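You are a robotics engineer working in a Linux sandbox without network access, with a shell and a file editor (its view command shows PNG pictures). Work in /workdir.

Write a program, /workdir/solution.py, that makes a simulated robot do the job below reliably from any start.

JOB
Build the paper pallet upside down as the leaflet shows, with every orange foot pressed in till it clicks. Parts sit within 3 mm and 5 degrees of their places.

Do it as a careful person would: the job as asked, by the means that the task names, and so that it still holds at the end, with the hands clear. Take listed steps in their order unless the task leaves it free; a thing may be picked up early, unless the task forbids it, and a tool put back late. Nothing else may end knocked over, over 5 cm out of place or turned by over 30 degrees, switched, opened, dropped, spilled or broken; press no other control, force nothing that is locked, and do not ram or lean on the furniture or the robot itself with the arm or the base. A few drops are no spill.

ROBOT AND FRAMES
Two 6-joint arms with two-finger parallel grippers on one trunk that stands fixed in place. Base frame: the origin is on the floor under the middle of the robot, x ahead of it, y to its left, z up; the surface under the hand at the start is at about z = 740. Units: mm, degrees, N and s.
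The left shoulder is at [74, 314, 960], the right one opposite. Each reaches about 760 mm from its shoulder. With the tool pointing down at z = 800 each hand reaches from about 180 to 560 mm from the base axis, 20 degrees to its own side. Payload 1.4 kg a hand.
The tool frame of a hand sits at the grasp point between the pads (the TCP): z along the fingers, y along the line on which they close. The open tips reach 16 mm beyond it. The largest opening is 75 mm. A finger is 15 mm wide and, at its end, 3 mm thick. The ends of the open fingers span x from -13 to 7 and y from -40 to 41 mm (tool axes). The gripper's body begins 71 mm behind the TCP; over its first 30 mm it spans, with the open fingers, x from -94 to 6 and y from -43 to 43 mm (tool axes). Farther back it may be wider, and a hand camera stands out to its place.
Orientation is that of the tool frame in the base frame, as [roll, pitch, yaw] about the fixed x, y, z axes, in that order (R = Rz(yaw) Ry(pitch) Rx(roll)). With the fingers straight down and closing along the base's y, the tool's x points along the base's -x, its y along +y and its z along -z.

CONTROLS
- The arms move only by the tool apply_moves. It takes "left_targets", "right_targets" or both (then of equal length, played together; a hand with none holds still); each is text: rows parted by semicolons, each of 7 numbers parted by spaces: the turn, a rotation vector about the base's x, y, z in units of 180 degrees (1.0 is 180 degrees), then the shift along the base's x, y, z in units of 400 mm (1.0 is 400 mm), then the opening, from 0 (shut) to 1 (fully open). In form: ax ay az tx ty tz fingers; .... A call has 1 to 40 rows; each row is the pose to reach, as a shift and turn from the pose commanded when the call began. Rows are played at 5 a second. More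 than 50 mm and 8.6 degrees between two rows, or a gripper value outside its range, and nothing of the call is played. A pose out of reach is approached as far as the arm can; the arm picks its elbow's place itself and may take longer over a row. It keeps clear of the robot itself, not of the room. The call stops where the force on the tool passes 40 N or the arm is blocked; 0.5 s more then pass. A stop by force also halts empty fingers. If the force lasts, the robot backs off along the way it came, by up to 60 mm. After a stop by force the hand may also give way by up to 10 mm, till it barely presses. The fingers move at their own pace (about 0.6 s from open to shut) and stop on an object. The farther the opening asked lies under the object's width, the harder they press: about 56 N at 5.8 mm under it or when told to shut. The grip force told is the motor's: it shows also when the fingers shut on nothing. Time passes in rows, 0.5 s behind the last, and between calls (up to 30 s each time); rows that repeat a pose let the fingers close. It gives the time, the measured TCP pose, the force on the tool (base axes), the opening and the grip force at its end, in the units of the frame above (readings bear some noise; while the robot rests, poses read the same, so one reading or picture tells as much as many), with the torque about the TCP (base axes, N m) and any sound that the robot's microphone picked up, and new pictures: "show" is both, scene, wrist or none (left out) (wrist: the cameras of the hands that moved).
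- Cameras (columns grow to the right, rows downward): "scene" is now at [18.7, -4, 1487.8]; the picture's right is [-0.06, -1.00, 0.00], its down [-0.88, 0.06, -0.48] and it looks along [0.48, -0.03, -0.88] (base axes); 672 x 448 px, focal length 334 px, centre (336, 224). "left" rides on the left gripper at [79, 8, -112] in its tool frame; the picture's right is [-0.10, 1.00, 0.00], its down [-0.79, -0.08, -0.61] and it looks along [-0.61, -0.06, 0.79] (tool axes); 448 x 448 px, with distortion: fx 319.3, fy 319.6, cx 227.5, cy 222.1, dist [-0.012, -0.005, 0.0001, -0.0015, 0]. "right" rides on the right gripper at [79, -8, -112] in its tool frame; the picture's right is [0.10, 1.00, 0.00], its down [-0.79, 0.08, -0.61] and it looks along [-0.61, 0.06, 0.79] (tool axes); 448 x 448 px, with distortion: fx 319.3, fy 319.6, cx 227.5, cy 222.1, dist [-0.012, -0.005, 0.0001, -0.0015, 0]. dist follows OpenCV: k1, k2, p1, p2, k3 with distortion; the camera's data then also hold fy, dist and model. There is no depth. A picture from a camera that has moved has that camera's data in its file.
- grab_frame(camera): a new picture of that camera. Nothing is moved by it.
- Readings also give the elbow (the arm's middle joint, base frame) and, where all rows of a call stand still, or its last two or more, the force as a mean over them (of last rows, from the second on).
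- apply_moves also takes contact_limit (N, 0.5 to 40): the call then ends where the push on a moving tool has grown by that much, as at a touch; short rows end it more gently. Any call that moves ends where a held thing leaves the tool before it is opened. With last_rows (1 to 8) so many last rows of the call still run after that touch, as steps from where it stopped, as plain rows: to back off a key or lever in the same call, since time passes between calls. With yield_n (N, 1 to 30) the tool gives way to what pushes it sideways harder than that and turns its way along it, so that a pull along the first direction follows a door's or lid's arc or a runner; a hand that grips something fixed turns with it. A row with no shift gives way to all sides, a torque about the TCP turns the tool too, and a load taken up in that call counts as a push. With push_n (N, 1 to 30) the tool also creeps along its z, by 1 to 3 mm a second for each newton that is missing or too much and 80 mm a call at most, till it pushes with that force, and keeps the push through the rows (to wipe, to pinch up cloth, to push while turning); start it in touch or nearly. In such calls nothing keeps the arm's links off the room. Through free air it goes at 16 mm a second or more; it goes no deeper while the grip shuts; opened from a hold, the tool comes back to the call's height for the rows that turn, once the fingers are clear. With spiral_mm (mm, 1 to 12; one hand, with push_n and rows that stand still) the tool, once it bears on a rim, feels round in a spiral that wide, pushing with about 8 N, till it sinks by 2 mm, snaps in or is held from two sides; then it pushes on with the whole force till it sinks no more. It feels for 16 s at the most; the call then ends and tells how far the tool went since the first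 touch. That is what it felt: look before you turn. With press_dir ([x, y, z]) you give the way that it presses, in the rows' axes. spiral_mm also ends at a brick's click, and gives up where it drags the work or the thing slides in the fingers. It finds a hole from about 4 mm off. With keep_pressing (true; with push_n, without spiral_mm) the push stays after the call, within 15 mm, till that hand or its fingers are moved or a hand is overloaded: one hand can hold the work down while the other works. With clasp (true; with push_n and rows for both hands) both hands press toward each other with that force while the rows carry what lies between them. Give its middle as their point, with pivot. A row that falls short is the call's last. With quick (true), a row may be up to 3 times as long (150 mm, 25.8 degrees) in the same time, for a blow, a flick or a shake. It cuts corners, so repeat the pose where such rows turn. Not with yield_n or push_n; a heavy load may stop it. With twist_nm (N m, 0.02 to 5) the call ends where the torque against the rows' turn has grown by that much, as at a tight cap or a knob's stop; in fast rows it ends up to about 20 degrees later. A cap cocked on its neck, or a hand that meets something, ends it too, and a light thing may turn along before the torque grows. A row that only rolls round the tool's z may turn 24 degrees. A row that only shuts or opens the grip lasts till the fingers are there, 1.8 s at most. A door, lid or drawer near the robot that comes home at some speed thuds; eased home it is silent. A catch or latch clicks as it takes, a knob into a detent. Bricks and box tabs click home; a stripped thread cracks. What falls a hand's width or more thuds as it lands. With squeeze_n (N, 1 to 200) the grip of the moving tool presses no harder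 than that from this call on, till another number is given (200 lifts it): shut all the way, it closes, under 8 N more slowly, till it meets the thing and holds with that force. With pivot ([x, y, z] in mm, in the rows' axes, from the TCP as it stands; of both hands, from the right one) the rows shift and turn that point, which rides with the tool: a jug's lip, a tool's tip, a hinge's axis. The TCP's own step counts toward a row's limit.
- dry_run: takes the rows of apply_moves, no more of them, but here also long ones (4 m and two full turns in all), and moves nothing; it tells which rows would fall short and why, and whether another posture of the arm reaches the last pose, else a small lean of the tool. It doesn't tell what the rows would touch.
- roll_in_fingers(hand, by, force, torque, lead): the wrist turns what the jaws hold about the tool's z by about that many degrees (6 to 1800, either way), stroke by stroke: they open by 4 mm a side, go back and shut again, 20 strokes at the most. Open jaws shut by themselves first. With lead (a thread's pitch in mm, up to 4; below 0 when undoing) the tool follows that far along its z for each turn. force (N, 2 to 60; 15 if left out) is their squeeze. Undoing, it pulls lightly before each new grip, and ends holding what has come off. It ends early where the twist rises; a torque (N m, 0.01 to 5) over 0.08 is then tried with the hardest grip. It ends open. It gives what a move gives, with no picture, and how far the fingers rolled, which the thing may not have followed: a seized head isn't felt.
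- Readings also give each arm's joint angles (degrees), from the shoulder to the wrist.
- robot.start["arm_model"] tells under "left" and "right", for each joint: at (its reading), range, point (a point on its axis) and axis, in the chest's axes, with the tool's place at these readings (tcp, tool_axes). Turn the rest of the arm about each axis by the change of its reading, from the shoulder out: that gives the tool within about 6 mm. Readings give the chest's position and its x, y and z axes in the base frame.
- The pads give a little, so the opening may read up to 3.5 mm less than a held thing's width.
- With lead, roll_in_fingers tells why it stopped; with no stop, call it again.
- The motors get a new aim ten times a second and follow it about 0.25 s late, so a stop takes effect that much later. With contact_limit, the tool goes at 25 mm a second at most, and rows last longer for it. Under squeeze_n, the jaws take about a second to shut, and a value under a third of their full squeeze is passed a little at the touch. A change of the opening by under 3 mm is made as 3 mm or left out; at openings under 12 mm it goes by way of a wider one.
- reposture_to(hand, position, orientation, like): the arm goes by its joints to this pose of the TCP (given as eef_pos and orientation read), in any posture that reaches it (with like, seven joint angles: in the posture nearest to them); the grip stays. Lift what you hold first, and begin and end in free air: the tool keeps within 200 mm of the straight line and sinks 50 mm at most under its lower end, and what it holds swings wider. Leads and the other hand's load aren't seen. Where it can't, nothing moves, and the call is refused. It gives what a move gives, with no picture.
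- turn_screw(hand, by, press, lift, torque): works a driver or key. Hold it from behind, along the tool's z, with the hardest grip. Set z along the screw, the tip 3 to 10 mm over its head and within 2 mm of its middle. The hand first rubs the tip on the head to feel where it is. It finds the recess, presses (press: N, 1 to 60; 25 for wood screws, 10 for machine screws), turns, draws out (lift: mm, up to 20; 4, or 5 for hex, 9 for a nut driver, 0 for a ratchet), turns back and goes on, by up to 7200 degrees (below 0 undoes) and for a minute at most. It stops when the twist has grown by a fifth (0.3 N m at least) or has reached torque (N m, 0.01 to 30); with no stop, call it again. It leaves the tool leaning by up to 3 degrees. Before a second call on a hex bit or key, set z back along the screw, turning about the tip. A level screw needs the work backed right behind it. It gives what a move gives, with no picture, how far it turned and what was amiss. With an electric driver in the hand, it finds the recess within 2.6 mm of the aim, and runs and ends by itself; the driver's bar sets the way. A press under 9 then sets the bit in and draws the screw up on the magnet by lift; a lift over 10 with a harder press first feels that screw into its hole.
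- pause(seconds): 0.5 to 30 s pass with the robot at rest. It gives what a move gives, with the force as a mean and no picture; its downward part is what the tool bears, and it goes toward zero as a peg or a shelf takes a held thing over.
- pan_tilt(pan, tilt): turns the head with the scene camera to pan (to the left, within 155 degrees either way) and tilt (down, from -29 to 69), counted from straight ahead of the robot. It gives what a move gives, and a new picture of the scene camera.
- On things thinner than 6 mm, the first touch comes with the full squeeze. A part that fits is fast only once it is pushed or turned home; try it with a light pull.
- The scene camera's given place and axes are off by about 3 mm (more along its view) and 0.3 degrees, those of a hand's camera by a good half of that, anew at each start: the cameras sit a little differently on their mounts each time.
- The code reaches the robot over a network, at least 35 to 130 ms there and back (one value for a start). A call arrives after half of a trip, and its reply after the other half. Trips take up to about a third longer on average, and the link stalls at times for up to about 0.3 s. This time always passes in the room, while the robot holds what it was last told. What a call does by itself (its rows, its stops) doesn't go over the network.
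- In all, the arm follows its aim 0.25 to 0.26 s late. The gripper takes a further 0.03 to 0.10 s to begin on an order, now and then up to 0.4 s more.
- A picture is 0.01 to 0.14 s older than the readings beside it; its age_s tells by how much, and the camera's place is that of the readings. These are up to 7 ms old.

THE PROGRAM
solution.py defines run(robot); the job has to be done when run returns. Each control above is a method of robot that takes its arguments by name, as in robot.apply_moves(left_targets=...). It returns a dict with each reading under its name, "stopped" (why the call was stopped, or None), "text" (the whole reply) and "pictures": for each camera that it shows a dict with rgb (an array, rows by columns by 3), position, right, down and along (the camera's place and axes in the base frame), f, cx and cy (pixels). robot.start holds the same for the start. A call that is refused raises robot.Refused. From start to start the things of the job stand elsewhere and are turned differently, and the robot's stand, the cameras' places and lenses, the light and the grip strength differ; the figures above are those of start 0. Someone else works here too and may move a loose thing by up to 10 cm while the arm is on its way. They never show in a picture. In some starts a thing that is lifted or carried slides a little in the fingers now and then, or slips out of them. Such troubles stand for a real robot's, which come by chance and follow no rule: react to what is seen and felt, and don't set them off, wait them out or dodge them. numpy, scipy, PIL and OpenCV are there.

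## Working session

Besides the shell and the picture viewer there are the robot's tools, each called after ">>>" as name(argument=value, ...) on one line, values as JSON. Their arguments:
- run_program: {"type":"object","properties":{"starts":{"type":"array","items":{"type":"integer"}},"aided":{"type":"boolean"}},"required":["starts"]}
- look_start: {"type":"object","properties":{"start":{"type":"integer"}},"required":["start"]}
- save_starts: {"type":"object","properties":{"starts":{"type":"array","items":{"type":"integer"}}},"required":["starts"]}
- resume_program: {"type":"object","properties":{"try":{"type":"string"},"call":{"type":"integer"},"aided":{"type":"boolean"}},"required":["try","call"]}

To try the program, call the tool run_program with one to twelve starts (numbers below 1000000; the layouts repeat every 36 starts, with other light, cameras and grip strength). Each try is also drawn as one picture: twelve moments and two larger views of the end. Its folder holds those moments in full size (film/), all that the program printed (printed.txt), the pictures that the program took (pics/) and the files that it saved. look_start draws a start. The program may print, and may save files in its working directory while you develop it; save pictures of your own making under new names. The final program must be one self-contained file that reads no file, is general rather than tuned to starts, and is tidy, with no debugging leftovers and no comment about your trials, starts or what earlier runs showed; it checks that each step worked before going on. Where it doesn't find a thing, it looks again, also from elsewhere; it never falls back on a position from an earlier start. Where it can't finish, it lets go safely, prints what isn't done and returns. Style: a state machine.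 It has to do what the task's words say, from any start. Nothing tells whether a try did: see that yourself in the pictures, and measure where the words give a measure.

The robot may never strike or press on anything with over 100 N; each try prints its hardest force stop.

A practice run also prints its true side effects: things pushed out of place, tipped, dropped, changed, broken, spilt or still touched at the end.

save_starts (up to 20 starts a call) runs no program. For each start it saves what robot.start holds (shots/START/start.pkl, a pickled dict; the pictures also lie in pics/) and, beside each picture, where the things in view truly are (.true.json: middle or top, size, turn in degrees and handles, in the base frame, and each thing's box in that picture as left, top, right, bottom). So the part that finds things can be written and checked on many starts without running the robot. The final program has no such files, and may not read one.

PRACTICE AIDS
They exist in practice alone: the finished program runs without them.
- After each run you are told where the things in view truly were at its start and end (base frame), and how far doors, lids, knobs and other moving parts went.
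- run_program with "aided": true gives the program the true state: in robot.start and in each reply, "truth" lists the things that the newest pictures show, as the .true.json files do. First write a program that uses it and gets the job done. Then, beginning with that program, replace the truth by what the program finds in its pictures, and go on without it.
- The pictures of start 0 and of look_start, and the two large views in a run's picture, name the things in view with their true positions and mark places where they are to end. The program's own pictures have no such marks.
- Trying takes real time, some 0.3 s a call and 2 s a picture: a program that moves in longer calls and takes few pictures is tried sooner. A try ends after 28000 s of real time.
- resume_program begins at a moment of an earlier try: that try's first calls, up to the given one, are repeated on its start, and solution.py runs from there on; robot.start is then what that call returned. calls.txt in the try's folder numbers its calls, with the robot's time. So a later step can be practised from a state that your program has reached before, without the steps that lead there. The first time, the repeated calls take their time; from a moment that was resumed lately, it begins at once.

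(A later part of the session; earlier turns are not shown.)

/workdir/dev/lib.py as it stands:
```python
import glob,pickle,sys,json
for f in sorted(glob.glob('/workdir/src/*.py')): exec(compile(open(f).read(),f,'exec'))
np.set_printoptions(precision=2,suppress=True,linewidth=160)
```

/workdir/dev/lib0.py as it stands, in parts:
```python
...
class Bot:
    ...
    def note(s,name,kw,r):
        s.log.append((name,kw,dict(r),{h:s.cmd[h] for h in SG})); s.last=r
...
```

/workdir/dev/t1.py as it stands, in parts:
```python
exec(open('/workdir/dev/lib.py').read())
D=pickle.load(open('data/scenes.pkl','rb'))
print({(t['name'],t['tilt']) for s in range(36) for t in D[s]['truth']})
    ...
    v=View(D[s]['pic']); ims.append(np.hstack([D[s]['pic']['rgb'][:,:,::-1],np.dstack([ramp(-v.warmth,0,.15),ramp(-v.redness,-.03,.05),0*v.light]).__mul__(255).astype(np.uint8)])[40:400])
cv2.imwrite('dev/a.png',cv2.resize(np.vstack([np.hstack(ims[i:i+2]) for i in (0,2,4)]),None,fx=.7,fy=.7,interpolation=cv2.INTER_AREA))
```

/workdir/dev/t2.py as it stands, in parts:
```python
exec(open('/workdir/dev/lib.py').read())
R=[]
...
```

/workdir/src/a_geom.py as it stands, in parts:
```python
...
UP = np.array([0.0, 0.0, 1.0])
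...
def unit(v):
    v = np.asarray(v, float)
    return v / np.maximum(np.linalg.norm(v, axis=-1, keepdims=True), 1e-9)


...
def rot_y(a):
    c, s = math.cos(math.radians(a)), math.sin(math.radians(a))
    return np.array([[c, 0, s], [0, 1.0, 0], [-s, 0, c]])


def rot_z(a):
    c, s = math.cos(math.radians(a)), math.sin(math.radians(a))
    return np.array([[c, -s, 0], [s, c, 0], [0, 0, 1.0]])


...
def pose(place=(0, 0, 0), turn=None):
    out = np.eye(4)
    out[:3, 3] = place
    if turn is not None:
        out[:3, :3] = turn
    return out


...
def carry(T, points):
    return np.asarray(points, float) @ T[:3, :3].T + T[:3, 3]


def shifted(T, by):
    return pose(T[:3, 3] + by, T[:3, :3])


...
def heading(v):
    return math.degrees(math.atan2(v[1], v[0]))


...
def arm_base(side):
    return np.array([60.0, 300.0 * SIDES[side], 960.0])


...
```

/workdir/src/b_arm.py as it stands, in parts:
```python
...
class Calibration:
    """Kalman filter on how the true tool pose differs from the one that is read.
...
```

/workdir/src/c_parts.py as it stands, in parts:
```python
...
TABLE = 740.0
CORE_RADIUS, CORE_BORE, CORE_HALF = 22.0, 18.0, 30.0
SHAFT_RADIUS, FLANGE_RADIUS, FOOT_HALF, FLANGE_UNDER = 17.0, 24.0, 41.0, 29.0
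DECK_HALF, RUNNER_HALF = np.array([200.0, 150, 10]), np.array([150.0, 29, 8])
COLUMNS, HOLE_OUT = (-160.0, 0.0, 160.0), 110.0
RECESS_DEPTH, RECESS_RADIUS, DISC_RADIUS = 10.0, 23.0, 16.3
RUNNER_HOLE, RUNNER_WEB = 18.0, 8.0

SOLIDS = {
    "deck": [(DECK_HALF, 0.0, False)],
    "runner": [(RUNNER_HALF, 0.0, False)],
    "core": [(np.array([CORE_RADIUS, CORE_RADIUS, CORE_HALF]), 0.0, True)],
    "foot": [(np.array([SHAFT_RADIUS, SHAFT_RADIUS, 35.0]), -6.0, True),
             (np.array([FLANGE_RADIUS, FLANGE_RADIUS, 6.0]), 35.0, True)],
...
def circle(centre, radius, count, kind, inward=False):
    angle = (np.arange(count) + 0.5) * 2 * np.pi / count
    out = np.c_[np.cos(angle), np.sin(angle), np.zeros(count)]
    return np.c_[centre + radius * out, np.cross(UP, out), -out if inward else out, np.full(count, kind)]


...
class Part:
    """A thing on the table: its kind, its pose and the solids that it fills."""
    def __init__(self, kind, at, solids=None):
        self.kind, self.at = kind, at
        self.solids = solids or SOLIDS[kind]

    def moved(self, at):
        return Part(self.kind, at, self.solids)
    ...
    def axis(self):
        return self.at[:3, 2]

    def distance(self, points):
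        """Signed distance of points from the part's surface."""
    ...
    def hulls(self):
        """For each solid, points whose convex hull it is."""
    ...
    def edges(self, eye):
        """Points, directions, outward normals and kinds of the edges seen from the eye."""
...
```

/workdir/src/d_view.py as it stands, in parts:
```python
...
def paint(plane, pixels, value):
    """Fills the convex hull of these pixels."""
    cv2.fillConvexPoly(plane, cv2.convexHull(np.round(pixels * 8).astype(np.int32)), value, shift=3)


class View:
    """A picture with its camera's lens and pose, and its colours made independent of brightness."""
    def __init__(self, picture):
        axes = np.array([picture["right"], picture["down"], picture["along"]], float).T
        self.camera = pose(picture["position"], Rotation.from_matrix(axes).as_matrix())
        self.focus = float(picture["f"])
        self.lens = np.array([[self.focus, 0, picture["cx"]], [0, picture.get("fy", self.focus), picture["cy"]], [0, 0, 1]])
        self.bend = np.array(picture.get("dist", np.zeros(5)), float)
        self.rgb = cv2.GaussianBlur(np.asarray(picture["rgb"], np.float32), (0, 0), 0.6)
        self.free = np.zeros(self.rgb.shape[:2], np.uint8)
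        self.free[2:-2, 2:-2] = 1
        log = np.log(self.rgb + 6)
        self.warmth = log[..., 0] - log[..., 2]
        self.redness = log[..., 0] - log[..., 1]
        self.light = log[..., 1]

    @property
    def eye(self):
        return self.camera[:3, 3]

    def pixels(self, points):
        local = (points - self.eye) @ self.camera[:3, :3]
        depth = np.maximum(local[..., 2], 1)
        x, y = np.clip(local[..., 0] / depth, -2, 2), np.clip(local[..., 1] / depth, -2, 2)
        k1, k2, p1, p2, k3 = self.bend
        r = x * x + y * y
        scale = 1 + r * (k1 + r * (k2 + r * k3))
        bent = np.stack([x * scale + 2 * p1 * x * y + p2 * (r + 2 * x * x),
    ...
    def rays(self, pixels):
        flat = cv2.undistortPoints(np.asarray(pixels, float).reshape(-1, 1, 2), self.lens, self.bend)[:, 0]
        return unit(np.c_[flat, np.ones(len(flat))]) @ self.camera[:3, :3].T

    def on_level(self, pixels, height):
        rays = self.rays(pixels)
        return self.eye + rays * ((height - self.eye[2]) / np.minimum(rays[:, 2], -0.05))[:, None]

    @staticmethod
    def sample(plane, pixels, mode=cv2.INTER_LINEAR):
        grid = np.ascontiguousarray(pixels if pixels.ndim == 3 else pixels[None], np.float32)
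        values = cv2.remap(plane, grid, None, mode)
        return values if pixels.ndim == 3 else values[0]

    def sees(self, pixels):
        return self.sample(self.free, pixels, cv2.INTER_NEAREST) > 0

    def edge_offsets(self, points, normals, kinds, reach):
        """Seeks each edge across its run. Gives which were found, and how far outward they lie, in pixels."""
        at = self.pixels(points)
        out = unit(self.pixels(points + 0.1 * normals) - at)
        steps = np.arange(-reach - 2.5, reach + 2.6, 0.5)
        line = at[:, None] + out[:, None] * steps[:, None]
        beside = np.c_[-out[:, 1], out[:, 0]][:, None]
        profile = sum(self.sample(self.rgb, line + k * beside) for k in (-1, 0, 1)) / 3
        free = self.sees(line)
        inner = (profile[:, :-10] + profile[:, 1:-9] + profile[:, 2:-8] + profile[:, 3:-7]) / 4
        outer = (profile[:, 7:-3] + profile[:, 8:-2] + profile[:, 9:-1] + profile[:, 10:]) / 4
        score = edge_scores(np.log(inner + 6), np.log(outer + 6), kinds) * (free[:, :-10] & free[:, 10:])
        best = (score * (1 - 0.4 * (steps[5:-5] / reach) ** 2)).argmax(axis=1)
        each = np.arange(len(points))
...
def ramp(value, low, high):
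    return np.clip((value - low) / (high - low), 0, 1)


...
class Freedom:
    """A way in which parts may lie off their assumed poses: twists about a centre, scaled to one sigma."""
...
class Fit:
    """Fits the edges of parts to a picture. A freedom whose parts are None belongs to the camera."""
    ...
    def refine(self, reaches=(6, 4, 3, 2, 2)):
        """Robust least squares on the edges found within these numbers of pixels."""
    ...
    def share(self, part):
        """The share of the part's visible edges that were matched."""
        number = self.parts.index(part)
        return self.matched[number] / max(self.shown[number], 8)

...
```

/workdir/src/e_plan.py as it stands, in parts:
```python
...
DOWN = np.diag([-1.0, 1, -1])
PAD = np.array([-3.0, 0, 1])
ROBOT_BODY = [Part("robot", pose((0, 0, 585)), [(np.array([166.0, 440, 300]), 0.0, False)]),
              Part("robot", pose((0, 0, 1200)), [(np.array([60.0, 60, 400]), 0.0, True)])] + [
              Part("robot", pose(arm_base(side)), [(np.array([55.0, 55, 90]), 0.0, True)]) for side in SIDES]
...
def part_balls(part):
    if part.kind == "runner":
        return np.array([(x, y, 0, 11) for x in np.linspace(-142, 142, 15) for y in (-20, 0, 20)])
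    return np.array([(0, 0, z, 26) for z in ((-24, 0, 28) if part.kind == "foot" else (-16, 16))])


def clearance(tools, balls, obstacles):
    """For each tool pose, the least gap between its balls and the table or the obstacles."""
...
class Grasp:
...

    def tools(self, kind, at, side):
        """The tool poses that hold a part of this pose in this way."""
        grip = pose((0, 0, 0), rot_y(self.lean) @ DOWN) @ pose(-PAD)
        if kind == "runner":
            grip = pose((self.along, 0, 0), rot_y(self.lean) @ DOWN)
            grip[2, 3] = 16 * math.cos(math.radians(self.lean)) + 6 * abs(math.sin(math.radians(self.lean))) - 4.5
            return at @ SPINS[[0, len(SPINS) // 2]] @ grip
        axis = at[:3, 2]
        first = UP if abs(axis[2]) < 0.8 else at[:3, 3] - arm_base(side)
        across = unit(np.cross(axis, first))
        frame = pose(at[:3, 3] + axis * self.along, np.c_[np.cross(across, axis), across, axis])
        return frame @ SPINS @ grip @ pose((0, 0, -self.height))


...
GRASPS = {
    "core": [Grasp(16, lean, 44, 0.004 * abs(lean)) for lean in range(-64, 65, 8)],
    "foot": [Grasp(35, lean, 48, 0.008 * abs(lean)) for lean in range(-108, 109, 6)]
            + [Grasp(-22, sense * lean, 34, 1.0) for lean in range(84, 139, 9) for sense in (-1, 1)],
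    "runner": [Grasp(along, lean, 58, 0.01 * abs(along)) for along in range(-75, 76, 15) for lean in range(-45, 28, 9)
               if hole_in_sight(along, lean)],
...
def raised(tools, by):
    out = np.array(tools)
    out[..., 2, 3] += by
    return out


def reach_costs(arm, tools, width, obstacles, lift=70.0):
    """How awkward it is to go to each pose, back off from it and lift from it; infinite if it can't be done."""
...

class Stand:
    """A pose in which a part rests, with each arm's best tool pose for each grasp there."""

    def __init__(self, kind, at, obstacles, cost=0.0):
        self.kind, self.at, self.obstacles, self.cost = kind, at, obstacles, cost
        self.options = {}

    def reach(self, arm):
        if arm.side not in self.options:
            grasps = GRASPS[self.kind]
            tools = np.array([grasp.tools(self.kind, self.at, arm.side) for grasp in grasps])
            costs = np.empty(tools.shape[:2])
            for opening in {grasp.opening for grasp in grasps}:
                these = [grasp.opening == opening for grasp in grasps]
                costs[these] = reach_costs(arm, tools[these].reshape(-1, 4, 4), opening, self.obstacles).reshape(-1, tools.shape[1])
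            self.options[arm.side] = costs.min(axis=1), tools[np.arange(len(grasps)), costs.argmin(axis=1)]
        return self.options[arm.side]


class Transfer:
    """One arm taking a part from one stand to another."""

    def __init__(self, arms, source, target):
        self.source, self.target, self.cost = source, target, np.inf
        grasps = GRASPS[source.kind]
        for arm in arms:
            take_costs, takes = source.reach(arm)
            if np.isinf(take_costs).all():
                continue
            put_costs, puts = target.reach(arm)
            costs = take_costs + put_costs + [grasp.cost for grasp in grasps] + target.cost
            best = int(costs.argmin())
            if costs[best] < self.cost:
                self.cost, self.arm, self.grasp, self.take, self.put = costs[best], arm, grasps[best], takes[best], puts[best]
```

```bash
cd /workdir && python - <<'E'
import re
p='src/d_view.py'; s=open(p).read()
s=s.replace('''        self.rgb = cv2.GaussianBlur(np.asarray(picture["rgb"], np.float32), (0, 0), 0.6)
''','''        self.rgb = self._balanced(cv2.GaussianBlur(np.asarray(picture["rgb"], np.float32), (0, 0), 0.6))
''')
s=s.replace('''    @property
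    def eye(self):
        return self.camera[:3, 3]
''','''    @staticmethod
    def _balanced(rgb):
        """Takes out the colour cast, as far as the blue table shows it."""
        red, green, blue = np.log(rgb[::3, ::3].reshape(-1, 3).T + 6)
        table = (red - blue < -0.1) & (red - green < -0.03) & (green > 3.3)
        if table.sum() < 600:
            return rgb
        warmer = np.clip(-0.37 - np.percentile((red - blue)[table], 25), -0.08, 0.2)
        redder = np.clip(-0.19 - np.percentile((red - green)[table], 25), -0.04, 0.08)
        return rgb * np.exp([redder, 0, redder - warmer]).astype(np.float32)

    @property
    def eye(self):
        return self.camera[:3, 3]
''')
open(p,'w').write(s)
E
cat > src/f_survey.py <<'E'


# ------------------------------------------------------------------ survey

COUNTS = {"deck": 1, "foot": 6, "runner": 3, "core": 6}
FOOT_LYING_TILT, FOOT_LYING_HEIGHT = 84.1, 21.0
LEAFLET_LEAN, LEAFLET_HEIGHT = 18.0, 290.0


def resting_poses(kind, place):
    """The ways in which a part can rest on a level surface at this place, each with how unusual it is."""
    def poses(height, tilt, headings, odd=0.0):
        return [(pose(place + height * UP, rot_z(h) @ rot_y(tilt)), odd) for h in headings]

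    if kind == "core":
        return poses(CORE_HALF, 0, [0]) + poses(CORE_RADIUS, 90, range(0, 180, 15), 0.1)
    if kind == "foot":
        return (poses(FOOT_LYING_HEIGHT, FOOT_LYING_TILT, range(0, 360, 12))
                + poses(FOOT_HALF, 0, [0]) + poses(FOOT_HALF, 180, [0], 0.05))
    return poses(SOLIDS[kind][0][0][2], 0, range(0, 180, 3))


def level_grid(middle, half, pitch):
    steps = np.arange(-round(half / pitch), round(half / pitch) + 1) * pitch
    x, y = np.meshgrid(steps, steps)
    return middle + np.dstack([x, y, 0 * x])


def widened(mask, pixels):
    return cv2.dilate(mask, cv2.getStructuringElement(cv2.MORPH_ELLIPSE, (2 * pixels + 1,) * 2))


def table_outline(view):
    """The corners of the blue table top."""
    near = np.zeros_like(view.free)
    paint(near, view.pixels(np.array([(x, y, TABLE) for x in (140, 1150) for y in (-1000, 1000)])), 1)
    blue = cv2.morphologyEx((view.warmth < -0.1).astype(np.uint8) & near, cv2.MORPH_OPEN, np.ones((4, 4)))
    pieces = cv2.findContours(blue, cv2.RETR_EXTERNAL, cv2.CHAIN_APPROX_SIMPLE)[0]
    pieces = [piece for piece in pieces if cv2.contourArea(piece) > 2500]
    return view.on_level(cv2.convexHull(np.vstack(pieces))[:, 0], TABLE) if pieces else None


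class Survey:
    """Finds the parts in one picture: outlines are matched with the colours, then fitted to the edges."""

    def __init__(self, view, outline):
        self.view = view
        self.card = ramp(view.warmth, -0.05, 0.2)
        self.orange = ramp(view.redness, 0.2, 0.5) * widened((view.redness > 0.53).astype(np.uint8), 2)
        rows, columns = np.indices(view.free.shape)[:, ::2, ::2]
        spots = view.on_level(np.c_[columns.ravel(), rows.ravel()], TABLE)
        inside = np.ones(len(spots), bool)
        for a, b in zip(outline, np.roll(outline, 1, axis=0)):
            inward = unit(np.cross(UP, b - a))
            inside &= (spots - a) @ inward * np.sign((outline.mean(axis=0) - a) @ inward) > 0
        self.table = cv2.resize(inside.reshape(rows.shape).astype(np.uint8), view.free.shape[::-1]) & view.free

    def leaflet(self):
        """The leaflet, from the line along which its white margin meets the table."""
        view = self.view
        paper = (view.warmth > -0.08) & (view.warmth < 0.3) & (view.light > np.median(view.light[self.table > 0]) + 0.3)
        paper = cv2.morphologyEx(paper.astype(np.uint8) & self.table, cv2.MORPH_OPEN, np.ones((2, 2)))
        outlines = cv2.findContours(paper, cv2.RETR_EXTERNAL, cv2.CHAIN_APPROX_SIMPLE)[0]
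        for hull in sorted(map(cv2.convexHull, outlines), key=cv2.contourArea, reverse=True)[:3]:
            corners = view.on_level(cv2.approxPolyDP(hull, 2.5, True)[:, 0], TABLE)
            sides = [(a, b) for a, b in zip(corners, np.roll(corners, 1, axis=0)) if abs(a[1] - b[1]) > 200]
            if sides:
                a, b = min(sides, key=lambda side: side[0][0] + side[1][0])
                turn = rot_z(heading(np.cross(b - a, UP) * np.sign(b[1] - a[1]))) @ rot_y(LEAFLET_LEAN)
                half = np.array([20, np.linalg.norm(b - a) / 2 + 15, LEAFLET_HEIGHT / 2 + 5])
                return Part("leaflet", pose((a + b) / 2 + turn @ [16, 0, LEAFLET_HEIGHT / 2], turn), [(half, 0.0, False)])
        return None

    def covered(self, part):
        mask = np.zeros_like(self.view.free)
        for hull in part.hulls():
            paint(mask, self.view.pixels(hull), 1)
        return mask

    def evidence(self, kind, known):
        """Per pixel: 1 where it looks like an unknown part of this kind, -1 where it can't be one."""
        looks = self.orange if kind == "foot" else self.card * (1 - self.orange)
        evidence = (2 * looks - 1 + (self.orange if kind != "foot" else 0)) * self.table
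        for part in sorted(known, key=lambda part: part.kind != "deck"):
            covered = widened(self.covered(part), 1) > 0
            if part.kind == "deck" and kind != "foot" and covered.any():
                evidence[covered] = self._against_deck(kind, part, covered)[covered]
            elif part.kind == kind or kind != "foot":
                evidence[covered] = -0.15
            elif part.kind == "leaflet":
                evidence[covered] = np.minimum(evidence[covered], 0.05)
        return evidence.astype(np.float32)

    def _against_deck(self, kind, deck, covered):
        view = self.view
        duller = ramp(np.median(view.redness[covered]) - view.redness, 0.02, 0.09)
        lighter = view.light - np.median(view.light[covered])
        looks = duller * (ramp(lighter, 0.0, 0.2) if kind == "runner" else ramp(-lighter, 0.05, 0.3))
        evidence = 1.8 * looks - 0.8
        marks = np.zeros_like(view.free)
        for x in COLUMNS:
            for y in (-HOLE_OUT, HOLE_OUT):
                paint(marks, view.pixels(carry(deck.at, circle(np.array([x, y, DECK_HALF[2]]), 27, 12, 0)[:, :3])), 1)
        top = np.zeros_like(view.free)
        paint(top, view.pixels(deck.hulls()[0][1::2]), 1)
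        return np.where((marks > 0) | (cv2.erode(top, np.ones((3, 3))) == 0), -0.1, evidence)

    def matches(self, kind, evidence, place):
        """Resting parts near this place whose outlines cover the evidence well, each with how well."""
        view, half = self.view, SOLIDS[kind][0][0]
        size = np.linalg.norm(half) + 45
        pitch, level = size / 45, place + half.min() * UP
        patch = view.sample(evidence, view.pixels(level_grid(level, size + 0.8 * np.linalg.norm(half) + 15, pitch)))
        found = []
        for at, odd in resting_poses(kind, place):
            shape = np.zeros((91, 91), np.float32)
            for hull in Part(kind, at).hulls():
                cast = view.eye + (hull - view.eye) * ((level[2] - view.eye[2]) / (hull[:, 2:] - view.eye[2]))
                paint(shape, (cast - level)[:, :2] / pitch + 45, 1)
            inner = cv2.matchTemplate(patch, shape, cv2.TM_CCORR)
            around = cv2.matchTemplate(patch, widened(shape, 2) - shape, cv2.TM_CCORR)
            _, top, _, spot = cv2.minMaxLoc(inner - 0.6 * around)
            shift = (np.array(spot) - (len(inner) - 1) / 2) * pitch
            found.append((top * (1 - odd), Part(kind, shifted(at, np.r_[shift, 0])), inner[spot[::-1]] / shape.sum() - odd))
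        return [match[1:] for match in sorted(found, key=lambda match: -match[0])[:6 if kind == "foot" else 3]]

    def likeliest(self, kind, evidence, place, known):
        """The part near this place that suits colours and edges best, and how well, up to 1."""
        best = (None, 0.0)
        for part, cover in self.matches(kind, evidence, place):
            if cover > 0.3:
                slack = 10 if kind in ("deck", "runner") else 4
                fit = Fit(self.view, [part], [Freedom.level([part], slack, 5)], known).refine((4, 3, 2))
                best = max(best, (part, 0.6 * fit.share(part) + 0.4 * cover), key=lambda match: match[1])
        return best

    def find(self, kind, known):
        """The likeliest part of this kind besides the known things, or None."""
        view, evidence = self.view, self.evidence(kind, known)
        thickness = cv2.distanceTransform((cv2.GaussianBlur(evidence, (0, 0), 1.2) > 0.1).astype(np.uint8), cv2.DIST_L2, 3)
        best = (None, 0.5)
        for _ in range(10):
            _, thickest, _, seed = cv2.minMaxLoc(thickness)
            if thickest < 2 or best[1] > 0.8:
                break
            place, higher = (view.on_level([seed], level + 22)[0] - 22 * UP for level in (TABLE, TABLE + 2 * DECK_HALF[2]))
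            if any(part.kind == "deck" and part.distance(higher - 5 * UP) < 0 for part in known):
                place = higher
            best = max(best, self.likeliest(kind, evidence, place, known), key=lambda match: match[1])
            cv2.circle(thickness, seed, int(1.5 * thickest) + 4, 0, -1)
        self.last = best[1]
        return best[0]
E
cat > dev/s1.py <<'E'
exec(open('/workdir/dev/lib.py').read()); import time
D=pickle.load(open('data/scenes.pkl','rb')); out={}; ims=[]
def draw(im,v,parts,sc):
    for p in parts:
        for h in p.hulls(): cv2.polylines(im,[cv2.convexHull(((v.pixels(h)+.5)*sc*8).astype(np.int32))],True,(0,255,0),1,cv2.LINE_AA,3)
show=[int(a) for a in sys.argv[1:]]
for s in show or range(36):
    t0=time.time(); v=View(D[s]['pic']); S=Survey(v,table_outline(v)); lf=S.leaflet(); W=[lf] if lf else []; note=[]
    for k in COUNTS:
        for i in range(COUNTS[k]+(k!='deck')):
            p=S.find(k,W)
            if p is None:
                if i<COUNTS[k]: note.append('MISS '+k)
                break
            if i==COUNTS[k]: note.append('extra %s %s %.2f'%(k,p.place.round(),S.last)); break
            if S.last<.7: note.append('%s %.2f'%(k,S.last))
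            W.append(p)
    E=[]
    for t in D[s]['truth']:
        k=t['name'][7:]; c=[p for p in W if p.kind==k]
        if c: E.append(min((p.place-t['centre'] for p in c),key=np.linalg.norm))
    E=np.array(E); m=np.median(E,0)
    print(s,'%.1fs'%(time.time()-t0),lf and (*lf.place[:2].round().tolist(),round(heading(lf.at[:3,0])),round(lf.solids[0][0][1])),m,'max %.1f'%np.linalg.norm(E-m,axis=1).max(),*note)
    out[s]=[(p.kind,p.at,p.solids) for p in W]
    if show:
        im=cv2.resize(D[s]['pic']['rgb'][:,:,::-1],None,fx=2,fy=2,interpolation=cv2.INTER_CUBIC); draw(im,v,W,2); ims.append(im[100:700,150:1050])
if show:
    if len(ims)%2: ims.append(ims[0]*0)
    cv2.imwrite('dev/a.png',np.vstack([np.hstack(ims[i:i+2]) for i in range(0,len(ims),2)]))
else: pickle.dump(out,open('data/worlds.pkl','wb'))
E
python dev/s1.py
```

```text
0 4.8s (762.0, -42.0, 6, 207) [ 8.12 -1.16  0.  ] max 4.2
1 2.3s (809.0, 6.0, -1, 228) [11.83  7.52  0.  ] max 12.0
2 4.1s (779.0, 115.0, -1, 225) [-0.02 -6.81  0.  ] max 2.6
3 3.7s (730.0, 97.0, -9, 223) [-1.59 -5.64  0.  ] max 31.3
4 2.3s (824.0, 83.0, -3, 226) [ 7.36 -2.21  0.  ] max 3.1
5 5.0s (720.0, 91.0, 1, 226) [5.51 3.24 0.  ] max 4.7
6 3.3s (740.0, 110.0, 5, 226) [-1.01  5.6   0.  ] max 4.2
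7 4.7s (773.0, -78.0, 11, 219) [1.12 0.9  0.  ] max 3.5 extra foot [ 550. -730.  761.] 0.53
8 2.4s (863.0, 71.0, -2, 225) [3.25 5.81 0.  ] max 3.5
9 4.2s (719.0, 61.0, -4, 228) [ 9.1  -2.17  0.  ] max 4.5
10 3.3s (804.0, -6.0, 6, 224) [ 1.34 -1.1   0.  ] max 3.2
11 2.8s (768.0, 60.0, 1, 224) [-1.77  2.99  0.  ] max 3.6
12 2.7s (755.0, 165.0, 0, 225) [1.68 2.54 0.  ] max 2.6
13 3.3s (815.0, 125.0, 1, 227) [3.98 5.22 0.  ] max 2.0
14 5.9s (821.0, 21.0, -3, 227) [3.4  5.29 0.  ] max 3.8
15 2.4s (764.0, 14.0, 2, 226) [ 2.47 -7.02  0.  ] max 3.9
16 2.6s (764.0, 50.0, -2, 228) [6.03 6.13 0.  ] max 8.8
17 2.4s (761.0, 150.0, 4, 223) [-1.28 -3.39  0.  ] max 2.5
18 5.2s (811.0, -86.0, 12, 224) [-0.21 -1.43  0.  ] max 2.0
19 3.9s (817.0, 72.0, 4, 226) [ 0.99 -2.45  0.  ] max 6.0
20 4.9s (740.0, 19.0, 0, 227) [ 3.69 -6.61  0.  ] max 2.2
21 4.2s (726.0, 44.0, 2, 225) [4.96 2.06 0.  ] max 2.6
22 2.7s (758.0, 21.0, 1, 227) [ 6.46 -0.31  0.  ] max 23.7
23 2.4s (756.0, 30.0, 1, 222) [-3.86  6.16  0.  ] max 3.8
24 2.9s (739.0, 64.0, -1, 224) [3.07 4.55 0.  ] max 3.4
25 3.1s (711.0, 115.0, 3, 225) [-0.97  4.21  0.  ] max 2.1
26 4.7s (777.0, -73.0, 1, 226) [1.34 3.61 0.  ] max 5.9
27 3.9s (716.0, 49.0, -2, 224) [1.1  0.77 0.  ] max 4.4
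28 3.0s (821.0, 163.0, -2, 226) [4.58 2.34 0.  ] max 7.9
29 4.4s (700.0, -81.0, 1, 228) [1.94 5.35 0.  ] max 9.3
30 2.4s (762.0, 77.0, 1, 225) [-1.43  1.52  0.  ] max 1.4
31 3.4s (777.0, 4.0, 1, 225) [2.28 1.61 0.  ] max 2.8
32 2.5s (831.0, 111.0, 1, 228) [ 5.36 -0.27  0.  ] max 6.7
33 2.4s (806.0, 84.0, 0, 225) [1.49 4.02 0.  ] max 5.2
34 2.5s (771.0, 122.0, 3, 227) [4.6  5.29 0.  ] max 4.6
35 3.3s (795.0, 201.0, -1, 225) [-5.26 -4.25  0.  ] max 6.3
```

```bash
cd /workdir && python dev/s1.py 1 3 22 29 16 28
```

```text
1 2.2s (809.0, 6.0, -1, 228) [11.83  7.52  0.  ] max 12.0
3 3.6s (730.0, 97.0, -9, 223) [-1.59 -5.64  0.  ] max 31.3
22 2.8s (758.0, 21.0, 1, 227) [ 6.46 -0.31  0.  ] max 23.7
29 4.4s (700.0, -81.0, 1, 228) [1.94 5.35 0.  ] max 9.3
16 2.3s (764.0, 50.0, -2, 228) [6.03 6.13 0.  ] max 8.8
28 2.9s (821.0, 163.0, -2, 226) [4.58 2.34 0.  ] max 7.9
```

View /workdir/dev/a.png

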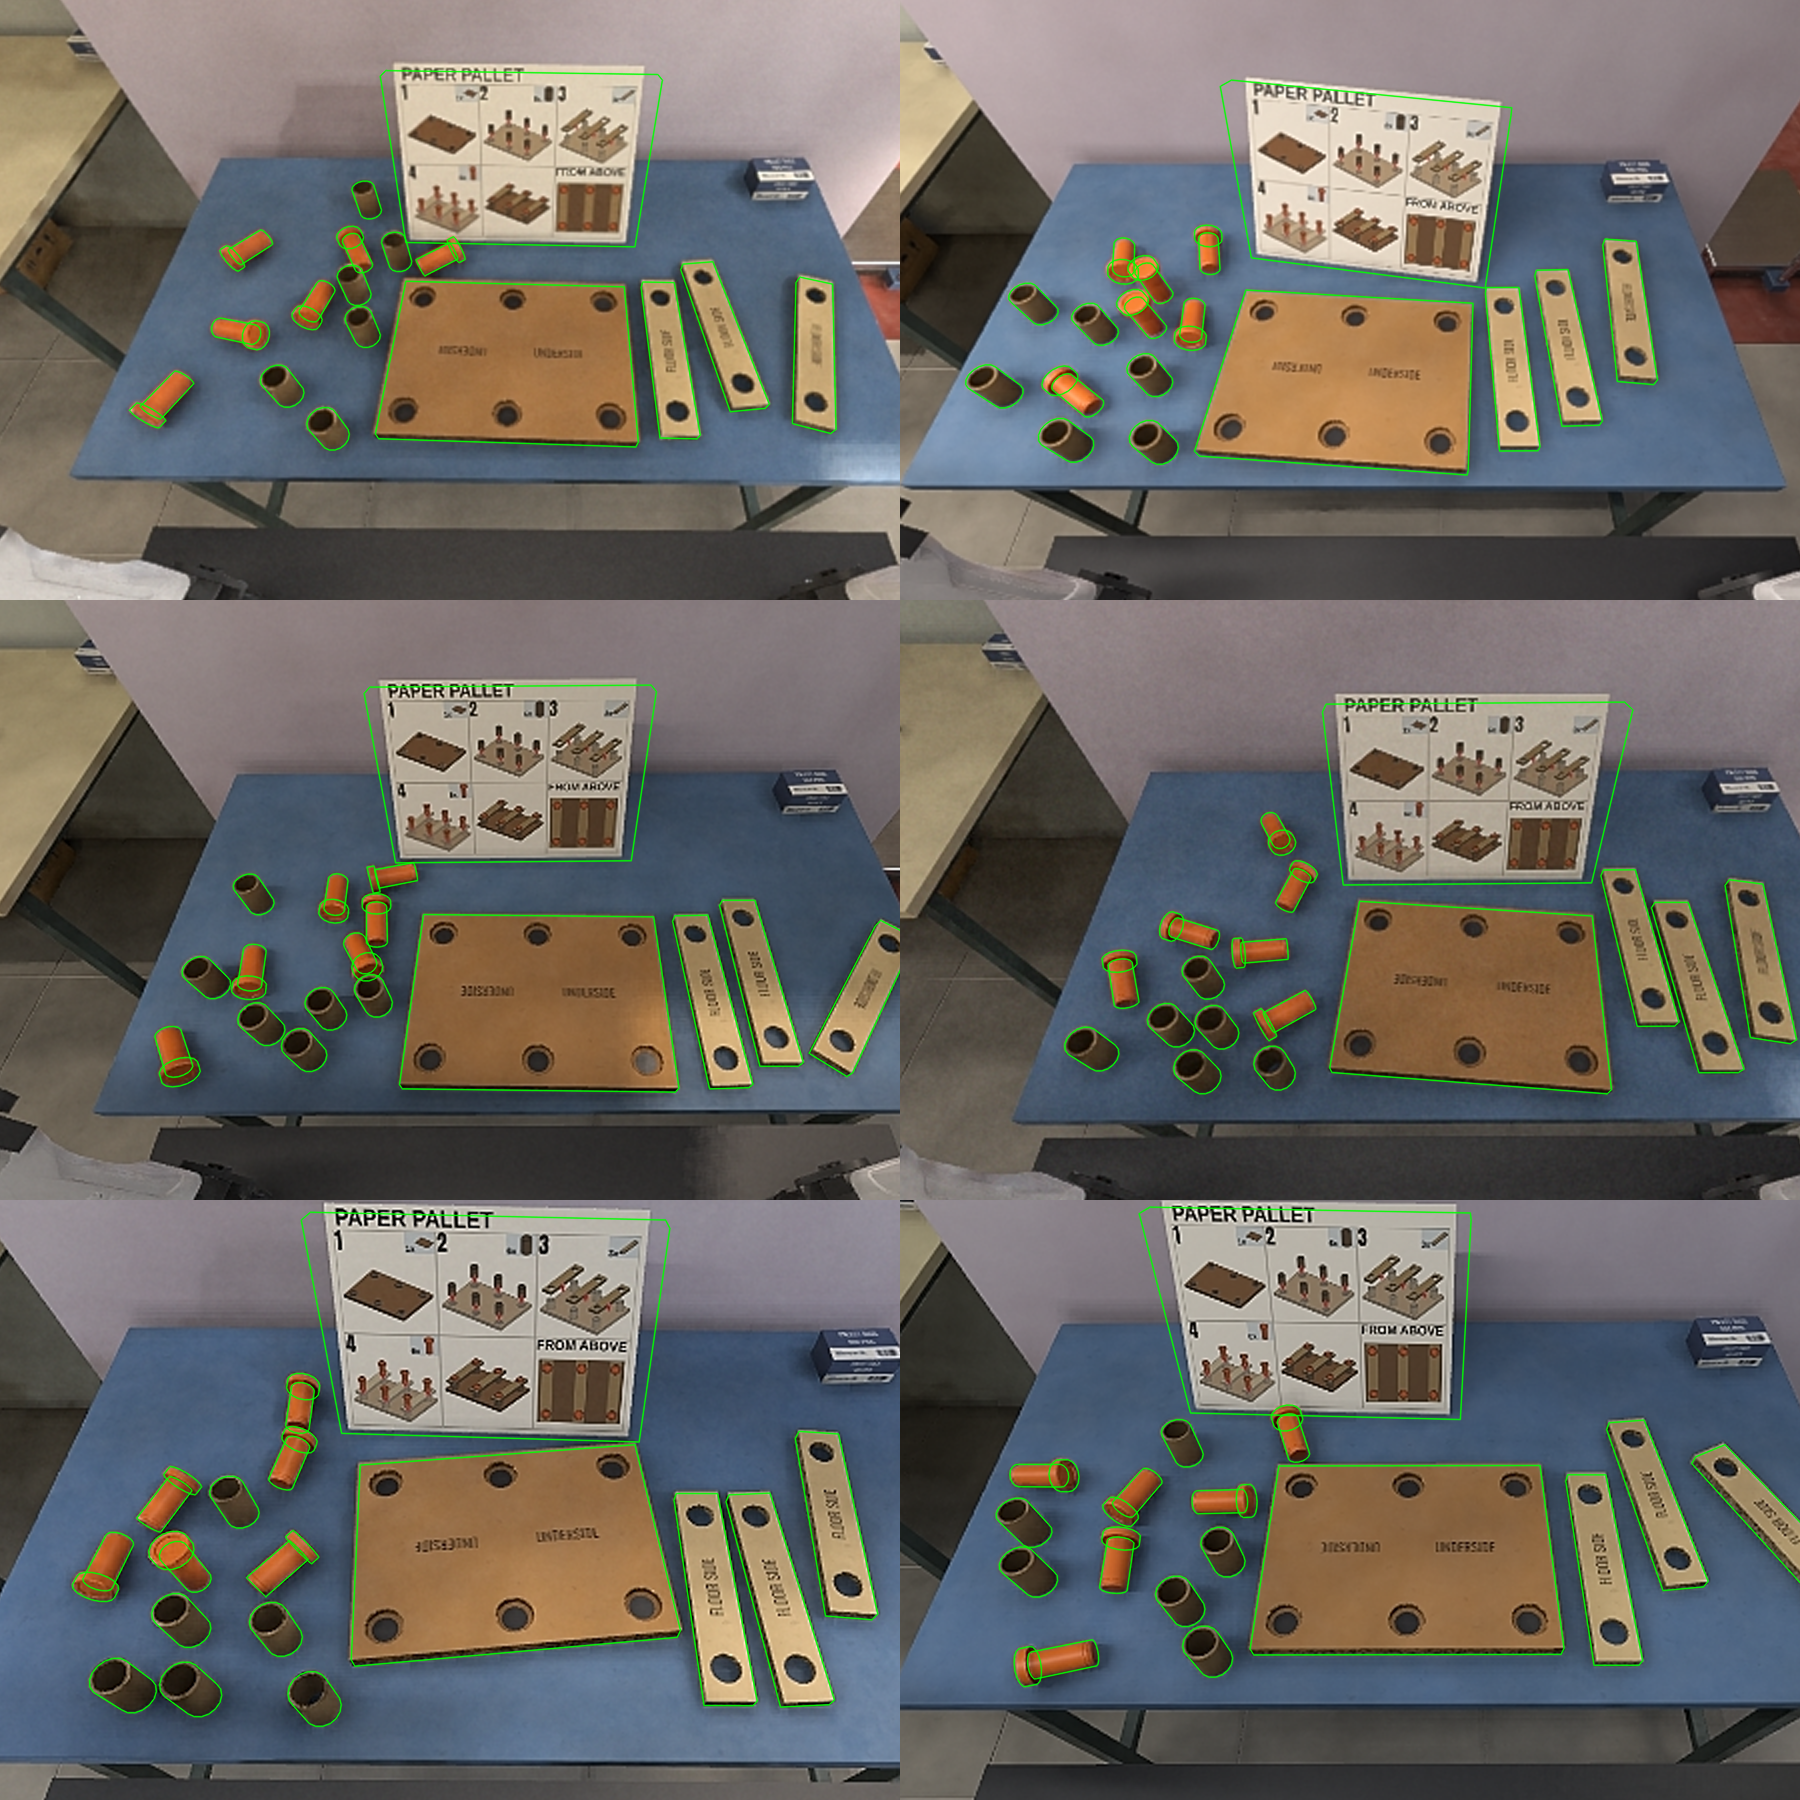

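```bash
cd /workdir && sed -i 's/LEAFLET_LEAN, LEAFLET_HEIGHT = 18.0, 290.0/LEAFLET_LEAN, LEAFLET_HEIGHT = 23.0, 297.0/' src/f_survey.py && sed -i 's/RUNNER_HOLE, RUNNER_WEB = 18.0, 8.0/RUNNER_HOLE, RUNNER_BORE_DEPTH = 18.0, 6.0/' src/c_parts.py && python - <<'E'
p='/workdir/src/e_plan.py'; s=open(p).read()
i=s.index('class Stand:')
s=s[:i]+'''class Stand:
    """A pose in which a part rests, with the cost and the best tool pose for each arm and grasp there."""

    def __init__(self, part, arms, obstacles, cost=0.0):
        self.part, self.cost = part, cost
        grasps = GRASPS[part.kind]
        self.options = [(arm, grasp) for arm in arms for grasp in grasps]
        tools = np.array([grasp.tools(part, arm.side) for arm, grasp in self.options])
        costs = np.empty(tools.shape[:2])
        for arm, opening in {(arm, grasp.opening) for arm, grasp in self.options}:
            these = [(a, grasp.opening) == (arm, opening) for a, grasp in self.options]
            costs[these] = reach_costs(arm, tools[these].reshape(-1, 4, 4), opening, obstacles).reshape(-1, tools.shape[1])
        self.costs = costs.min(axis=1) + [grasp.cost / 2 for _, grasp in self.options]
        self.tools = tools[np.arange(len(tools)), costs.argmin(axis=1)]


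class Transfer:
    """One arm taking a part from one stand to another."""

    def __init__(self, source, target):
        costs = source.costs + target.costs
        best = int(costs.argmin())
        self.part, self.goal = source.part, target.part
        self.cost = costs[best] + source.cost + target.cost
        self.arm, self.grasp = source.options[best]
        self.take, self.put = source.tools[best], target.tools[best]


def cheapest_route(sources, relays, targets):
    """The cheapest chain of up to three transfers from a source to a target: its cost and its first transfer."""
    onward = {target: 0.0 for target in targets}
    for _ in range(2):
        onward.update({relay: min(Transfer(relay, stand).cost + rest for stand, rest in onward.items()) for relay in relays})
    routes = [(Transfer(source, stand), rest) for source in sources for stand, rest in onward.items()]
    return min(((first.cost + rest, first) for first, rest in routes), key=lambda route: route[0], default=(np.inf, None))
'''
s=s.replace('''    def tools(self, kind, at, side):
        """The tool poses that hold a part of this pose in this way."""
        grip = pose((0, 0, 0), rot_y(self.lean) @ DOWN) @ pose(-PAD)
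        if kind == "runner":''','''    def tools(self, part, side):
        """The tool poses that hold the part in this way."""
        at, grip = part.at, pose((0, 0, 0), rot_y(self.lean) @ DOWN) @ pose(-PAD)
        if part.kind == "runner":''')
open(p,'w').write(s)
E
cat > src/g_pallet.py <<'E'


# ------------------------------------------------------------------ pallet

STEPS = ("core", "runner", "foot")
CORE_SEAT = DECK_HALF[2] - RECESS_DEPTH + CORE_HALF
RUNNER_SEAT = CORE_SEAT + CORE_HALF - RUNNER_BORE_DEPTH + RUNNER_HALF[2]
FOOT_SEAT = RUNNER_SEAT + RUNNER_HALF[2] - FLANGE_UNDER
RELAY_COST = 0.9


class Slot:
    """A place of the finished pallet, and the part that fills it."""

    def __init__(self, kind, deck, on_deck):
        self.kind, self.deck, self.on_deck = kind, deck, on_deck
        self.part, self.clicked = None, False

    @property
    def at(self):
        return self.deck.at @ self.on_deck


def pallet_slots(deck):
    holes = [(x, y) for x in COLUMNS for y in (-HOLE_OUT, HOLE_OUT)]
    return ([Slot("core", deck, pose((x, y, CORE_SEAT))) for x, y in holes]
            + [Slot("runner", deck, pose((x, 0, RUNNER_SEAT), rot_z(90))) for x in COLUMNS]
            + [Slot("foot", deck, pose((x, y, FOOT_SEAT))) for x, y in holes])


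class Planner:
    """Chooses the next transfer: straight to a slot, by way of a free spot, or to clear the way."""

    def __init__(self, arms, deck, outline):
        self.arms, self.deck, self.outline = arms, deck, outline

    def stand(self, part, things, cost=0.0):
        return Stand(part, self.arms, [thing for thing in things if thing is not part] + ROBOT_BODY, cost)

    def free_spots(self, things, room):
        """Spots of the table with this much room round them, the roomiest of each patch."""
        spots = []
        for corner in [np.array([x, y, TABLE]) for x in (300, 450, 600) for y in range(-600, 601, 150)]:
            patch = level_grid(corner, 60, 20).reshape(-1, 3)
            gaps = np.min([thing.distance(patch + 15 * UP) for thing in things + ROBOT_BODY], axis=0)
            gaps = np.minimum(gaps, depth_inside(self.outline, patch) - 20)
            best = (np.minimum(gaps, 90) - 0.05 * np.linalg.norm(patch - corner, axis=1)).argmax()
            if gaps[best] > room:
                spots.append((patch[best], gaps[best]))
        return spots

    def upright_relays(self, kind, things):
        """Stands from which either arm can take the part afresh."""
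        between = [x + side for x in COLUMNS[1:2] for side in (-80, 80)]
        height = {"core": CORE_HALF, "runner": RUNNER_HALF[2], "foot": FOOT_HALF}[kind]
        if kind == "runner":
            parts = [(self.deck.at @ pose((x, 0, DECK_HALF[2] + height), rot_z(90)), 0.0) for x in between]
        else:
            parts = [(self.deck.at @ pose((x, y, DECK_HALF[2] + height)), 0.3 * (kind == "foot"))
                     for x in between for y in (-90, 0, 90)]
            parts += [(pose(spot + height * UP), 0.3 * math.exp((50 - gap) / 20)) for spot, gap in self.free_spots(things, 50)
                      if abs(spot[1]) < 520]
        parts = [(Part(kind, at), cost) for at, cost in parts]
        others = [thing for thing in things if thing is not self.deck]
        return [self.stand(part, things, RELAY_COST + cost) for part, cost in parts
                if clearance(raised(part.at, 30)[None], part_balls(part), others)[0] > 12
                and min(other.distance(part.place) for other in others) > 40]

    def lying_relays(self, kind, things, near):
        """Stands in which a part lies nearer to the arm, or turned another way."""
        if kind == "runner":
            return []
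        spots = sorted(self.free_spots(things, 55), key=lambda spot: np.linalg.norm(spot[0] - near) - 4 * min(spot[1], 90))
        poses = [at for spot, _ in spots[:4] for at, _ in resting_poses(kind, spot) if abs(at[2, 2]) < 0.5]
        return [self.stand(Part(kind, at), things, RELAY_COST + 0.3) for at in poses[::3]]

    def transfer(self, sources, slots, things):
        """The first transfer of the best route from one of these parts to one of these slots, or None."""
        kind = slots[0].kind
        targets = [self.stand(Part(kind, slot.at), things) for slot in slots]
        sources = [self.stand(part, things, part.failures) for part in sources]
        sources = [source for source in sources if np.isfinite(source.costs).any()]
        cost, first = cheapest_route(sources, [], targets)
        if sources and cost > 2 * RELAY_COST + 1:
            relays = self.upright_relays(kind, things)
            cost, first = cheapest_route(sources, relays, targets)
            if cost > 7:
                near = arm_base("left" if sources[0].part.place[1] > 0 else "right") + [350, 0, -200]
                cost, first = cheapest_route(sources, relays + self.lying_relays(kind, things, near), targets)
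        return cost, first
E
python - <<'E'
p='/workdir/src/f_survey.py'; s=open(p).read()
s=s.replace('''        spots = view.on_level(np.c_[columns.ravel(), rows.ravel()], TABLE)
        inside = np.ones(len(spots), bool)
        for a, b in zip(outline, np.roll(outline, 1, axis=0)):
            inward = unit(np.cross(UP, b - a))
            inside &= (spots - a) @ inward * np.sign((outline.mean(axis=0) - a) @ inward) > 0
''','''        inside = depth_inside(outline, view.on_level(np.c_[columns.ravel(), rows.ravel()], TABLE)) > 0
''')
s=s.replace('''class Survey:''','''def depth_inside(outline, points):
    """How far the points lie inside a convex outline."""
    inward = unit(np.cross(UP, np.roll(outline, 1, axis=0) - outline))
    inward *= np.sign(((outline.mean(axis=0) - outline) * inward).sum(axis=1))[:, None]
    return (points @ inward.T - (outline * inward).sum(axis=1)).min(axis=1)


class Survey:''')
open(p,'w').write(s)
p='/workdir/src/c_parts.py'; s=open(p).read()
s=s.replace('''        self.solids = solids or SOLIDS[kind]
''','''        self.solids = solids or SOLIDS[kind]
        self.failures = 0
''')
open(p,'w').write(s)
E
sed -i 's/out\[s\]=\[(p.kind,p.at,p.solids) for p in W\]/out[s]=([(p.kind,p.at,p.solids) for p in W],table_outline(v))/' dev/s1.py; python dev/s1.py > /dev/null
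cat > dev/p2.py <<'E'
exec(open('/workdir/dev/lib.py').read()); import time
D=pickle.load(open('data/worlds.pkl','rb'))
class A:
    def __init__(s,side): s.side=side; s.calibration=Calibration(side)
arms=[A('left'),A('right')]
for s in [int(a) for a in sys.argv[1:]] or range(36):
    t0=time.time(); W=[Part(*p) for p in D[s][0]]; deck=[p for p in W if p.kind=='deck'][0]; slots=pallet_slots(deck); P=Planner(arms,deck,D[s][1]); out=[]
    for n in range(40):
        free=[x for x in slots if x.part is None]
        if not free: break
        free=[x for x in free if x.kind==free[0].kind]; used=[x.part for x in slots]
        free=[max(free,key=lambda x:x.at[0,3]*.5+(-1 if x.kind!='runner' else 1)*x.at[1,3])] if free[0].kind=='runner' else free
        src=[p for p in W if p.kind==free[0].kind and p not in used]
        c,t=P.transfer(src,free,W)
        if not np.isfinite(c): out.append('STUCK %s %s'%(free[0].kind,[(*p.place[:2].round().tolist(),round(heading(p.axis))) for p in src])); break
        t.part.at=t.goal.at; hit=[x for x in free if np.allclose(x.at,t.goal.at)]
        if hit: hit[0].part=t.part
        out.append('%s%s%d%s:%.1f'%(t.part.kind[0],t.arm.side[0].upper(),t.grasp.lean,'' if hit else ('~' if abs(t.goal.axis[2])<.5 else '^' ),t.cost))
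    print(s,'%.0fs'%(time.time()-t0),n,' '.join(out),flush=True)
E
(python dev/p2.py $(seq 0 17) > /tmp/p_a.txt 2>&1 &  python dev/p2.py $(seq 18 35) > /tmp/p_b.txt 2>&1; wait); cat /tmp/p_a.txt /tmp/p_b.txt
```

```text
Still running in the background as job /tmp/bash_jobs.1000/0b224dd89a8a (pid 2991).
```

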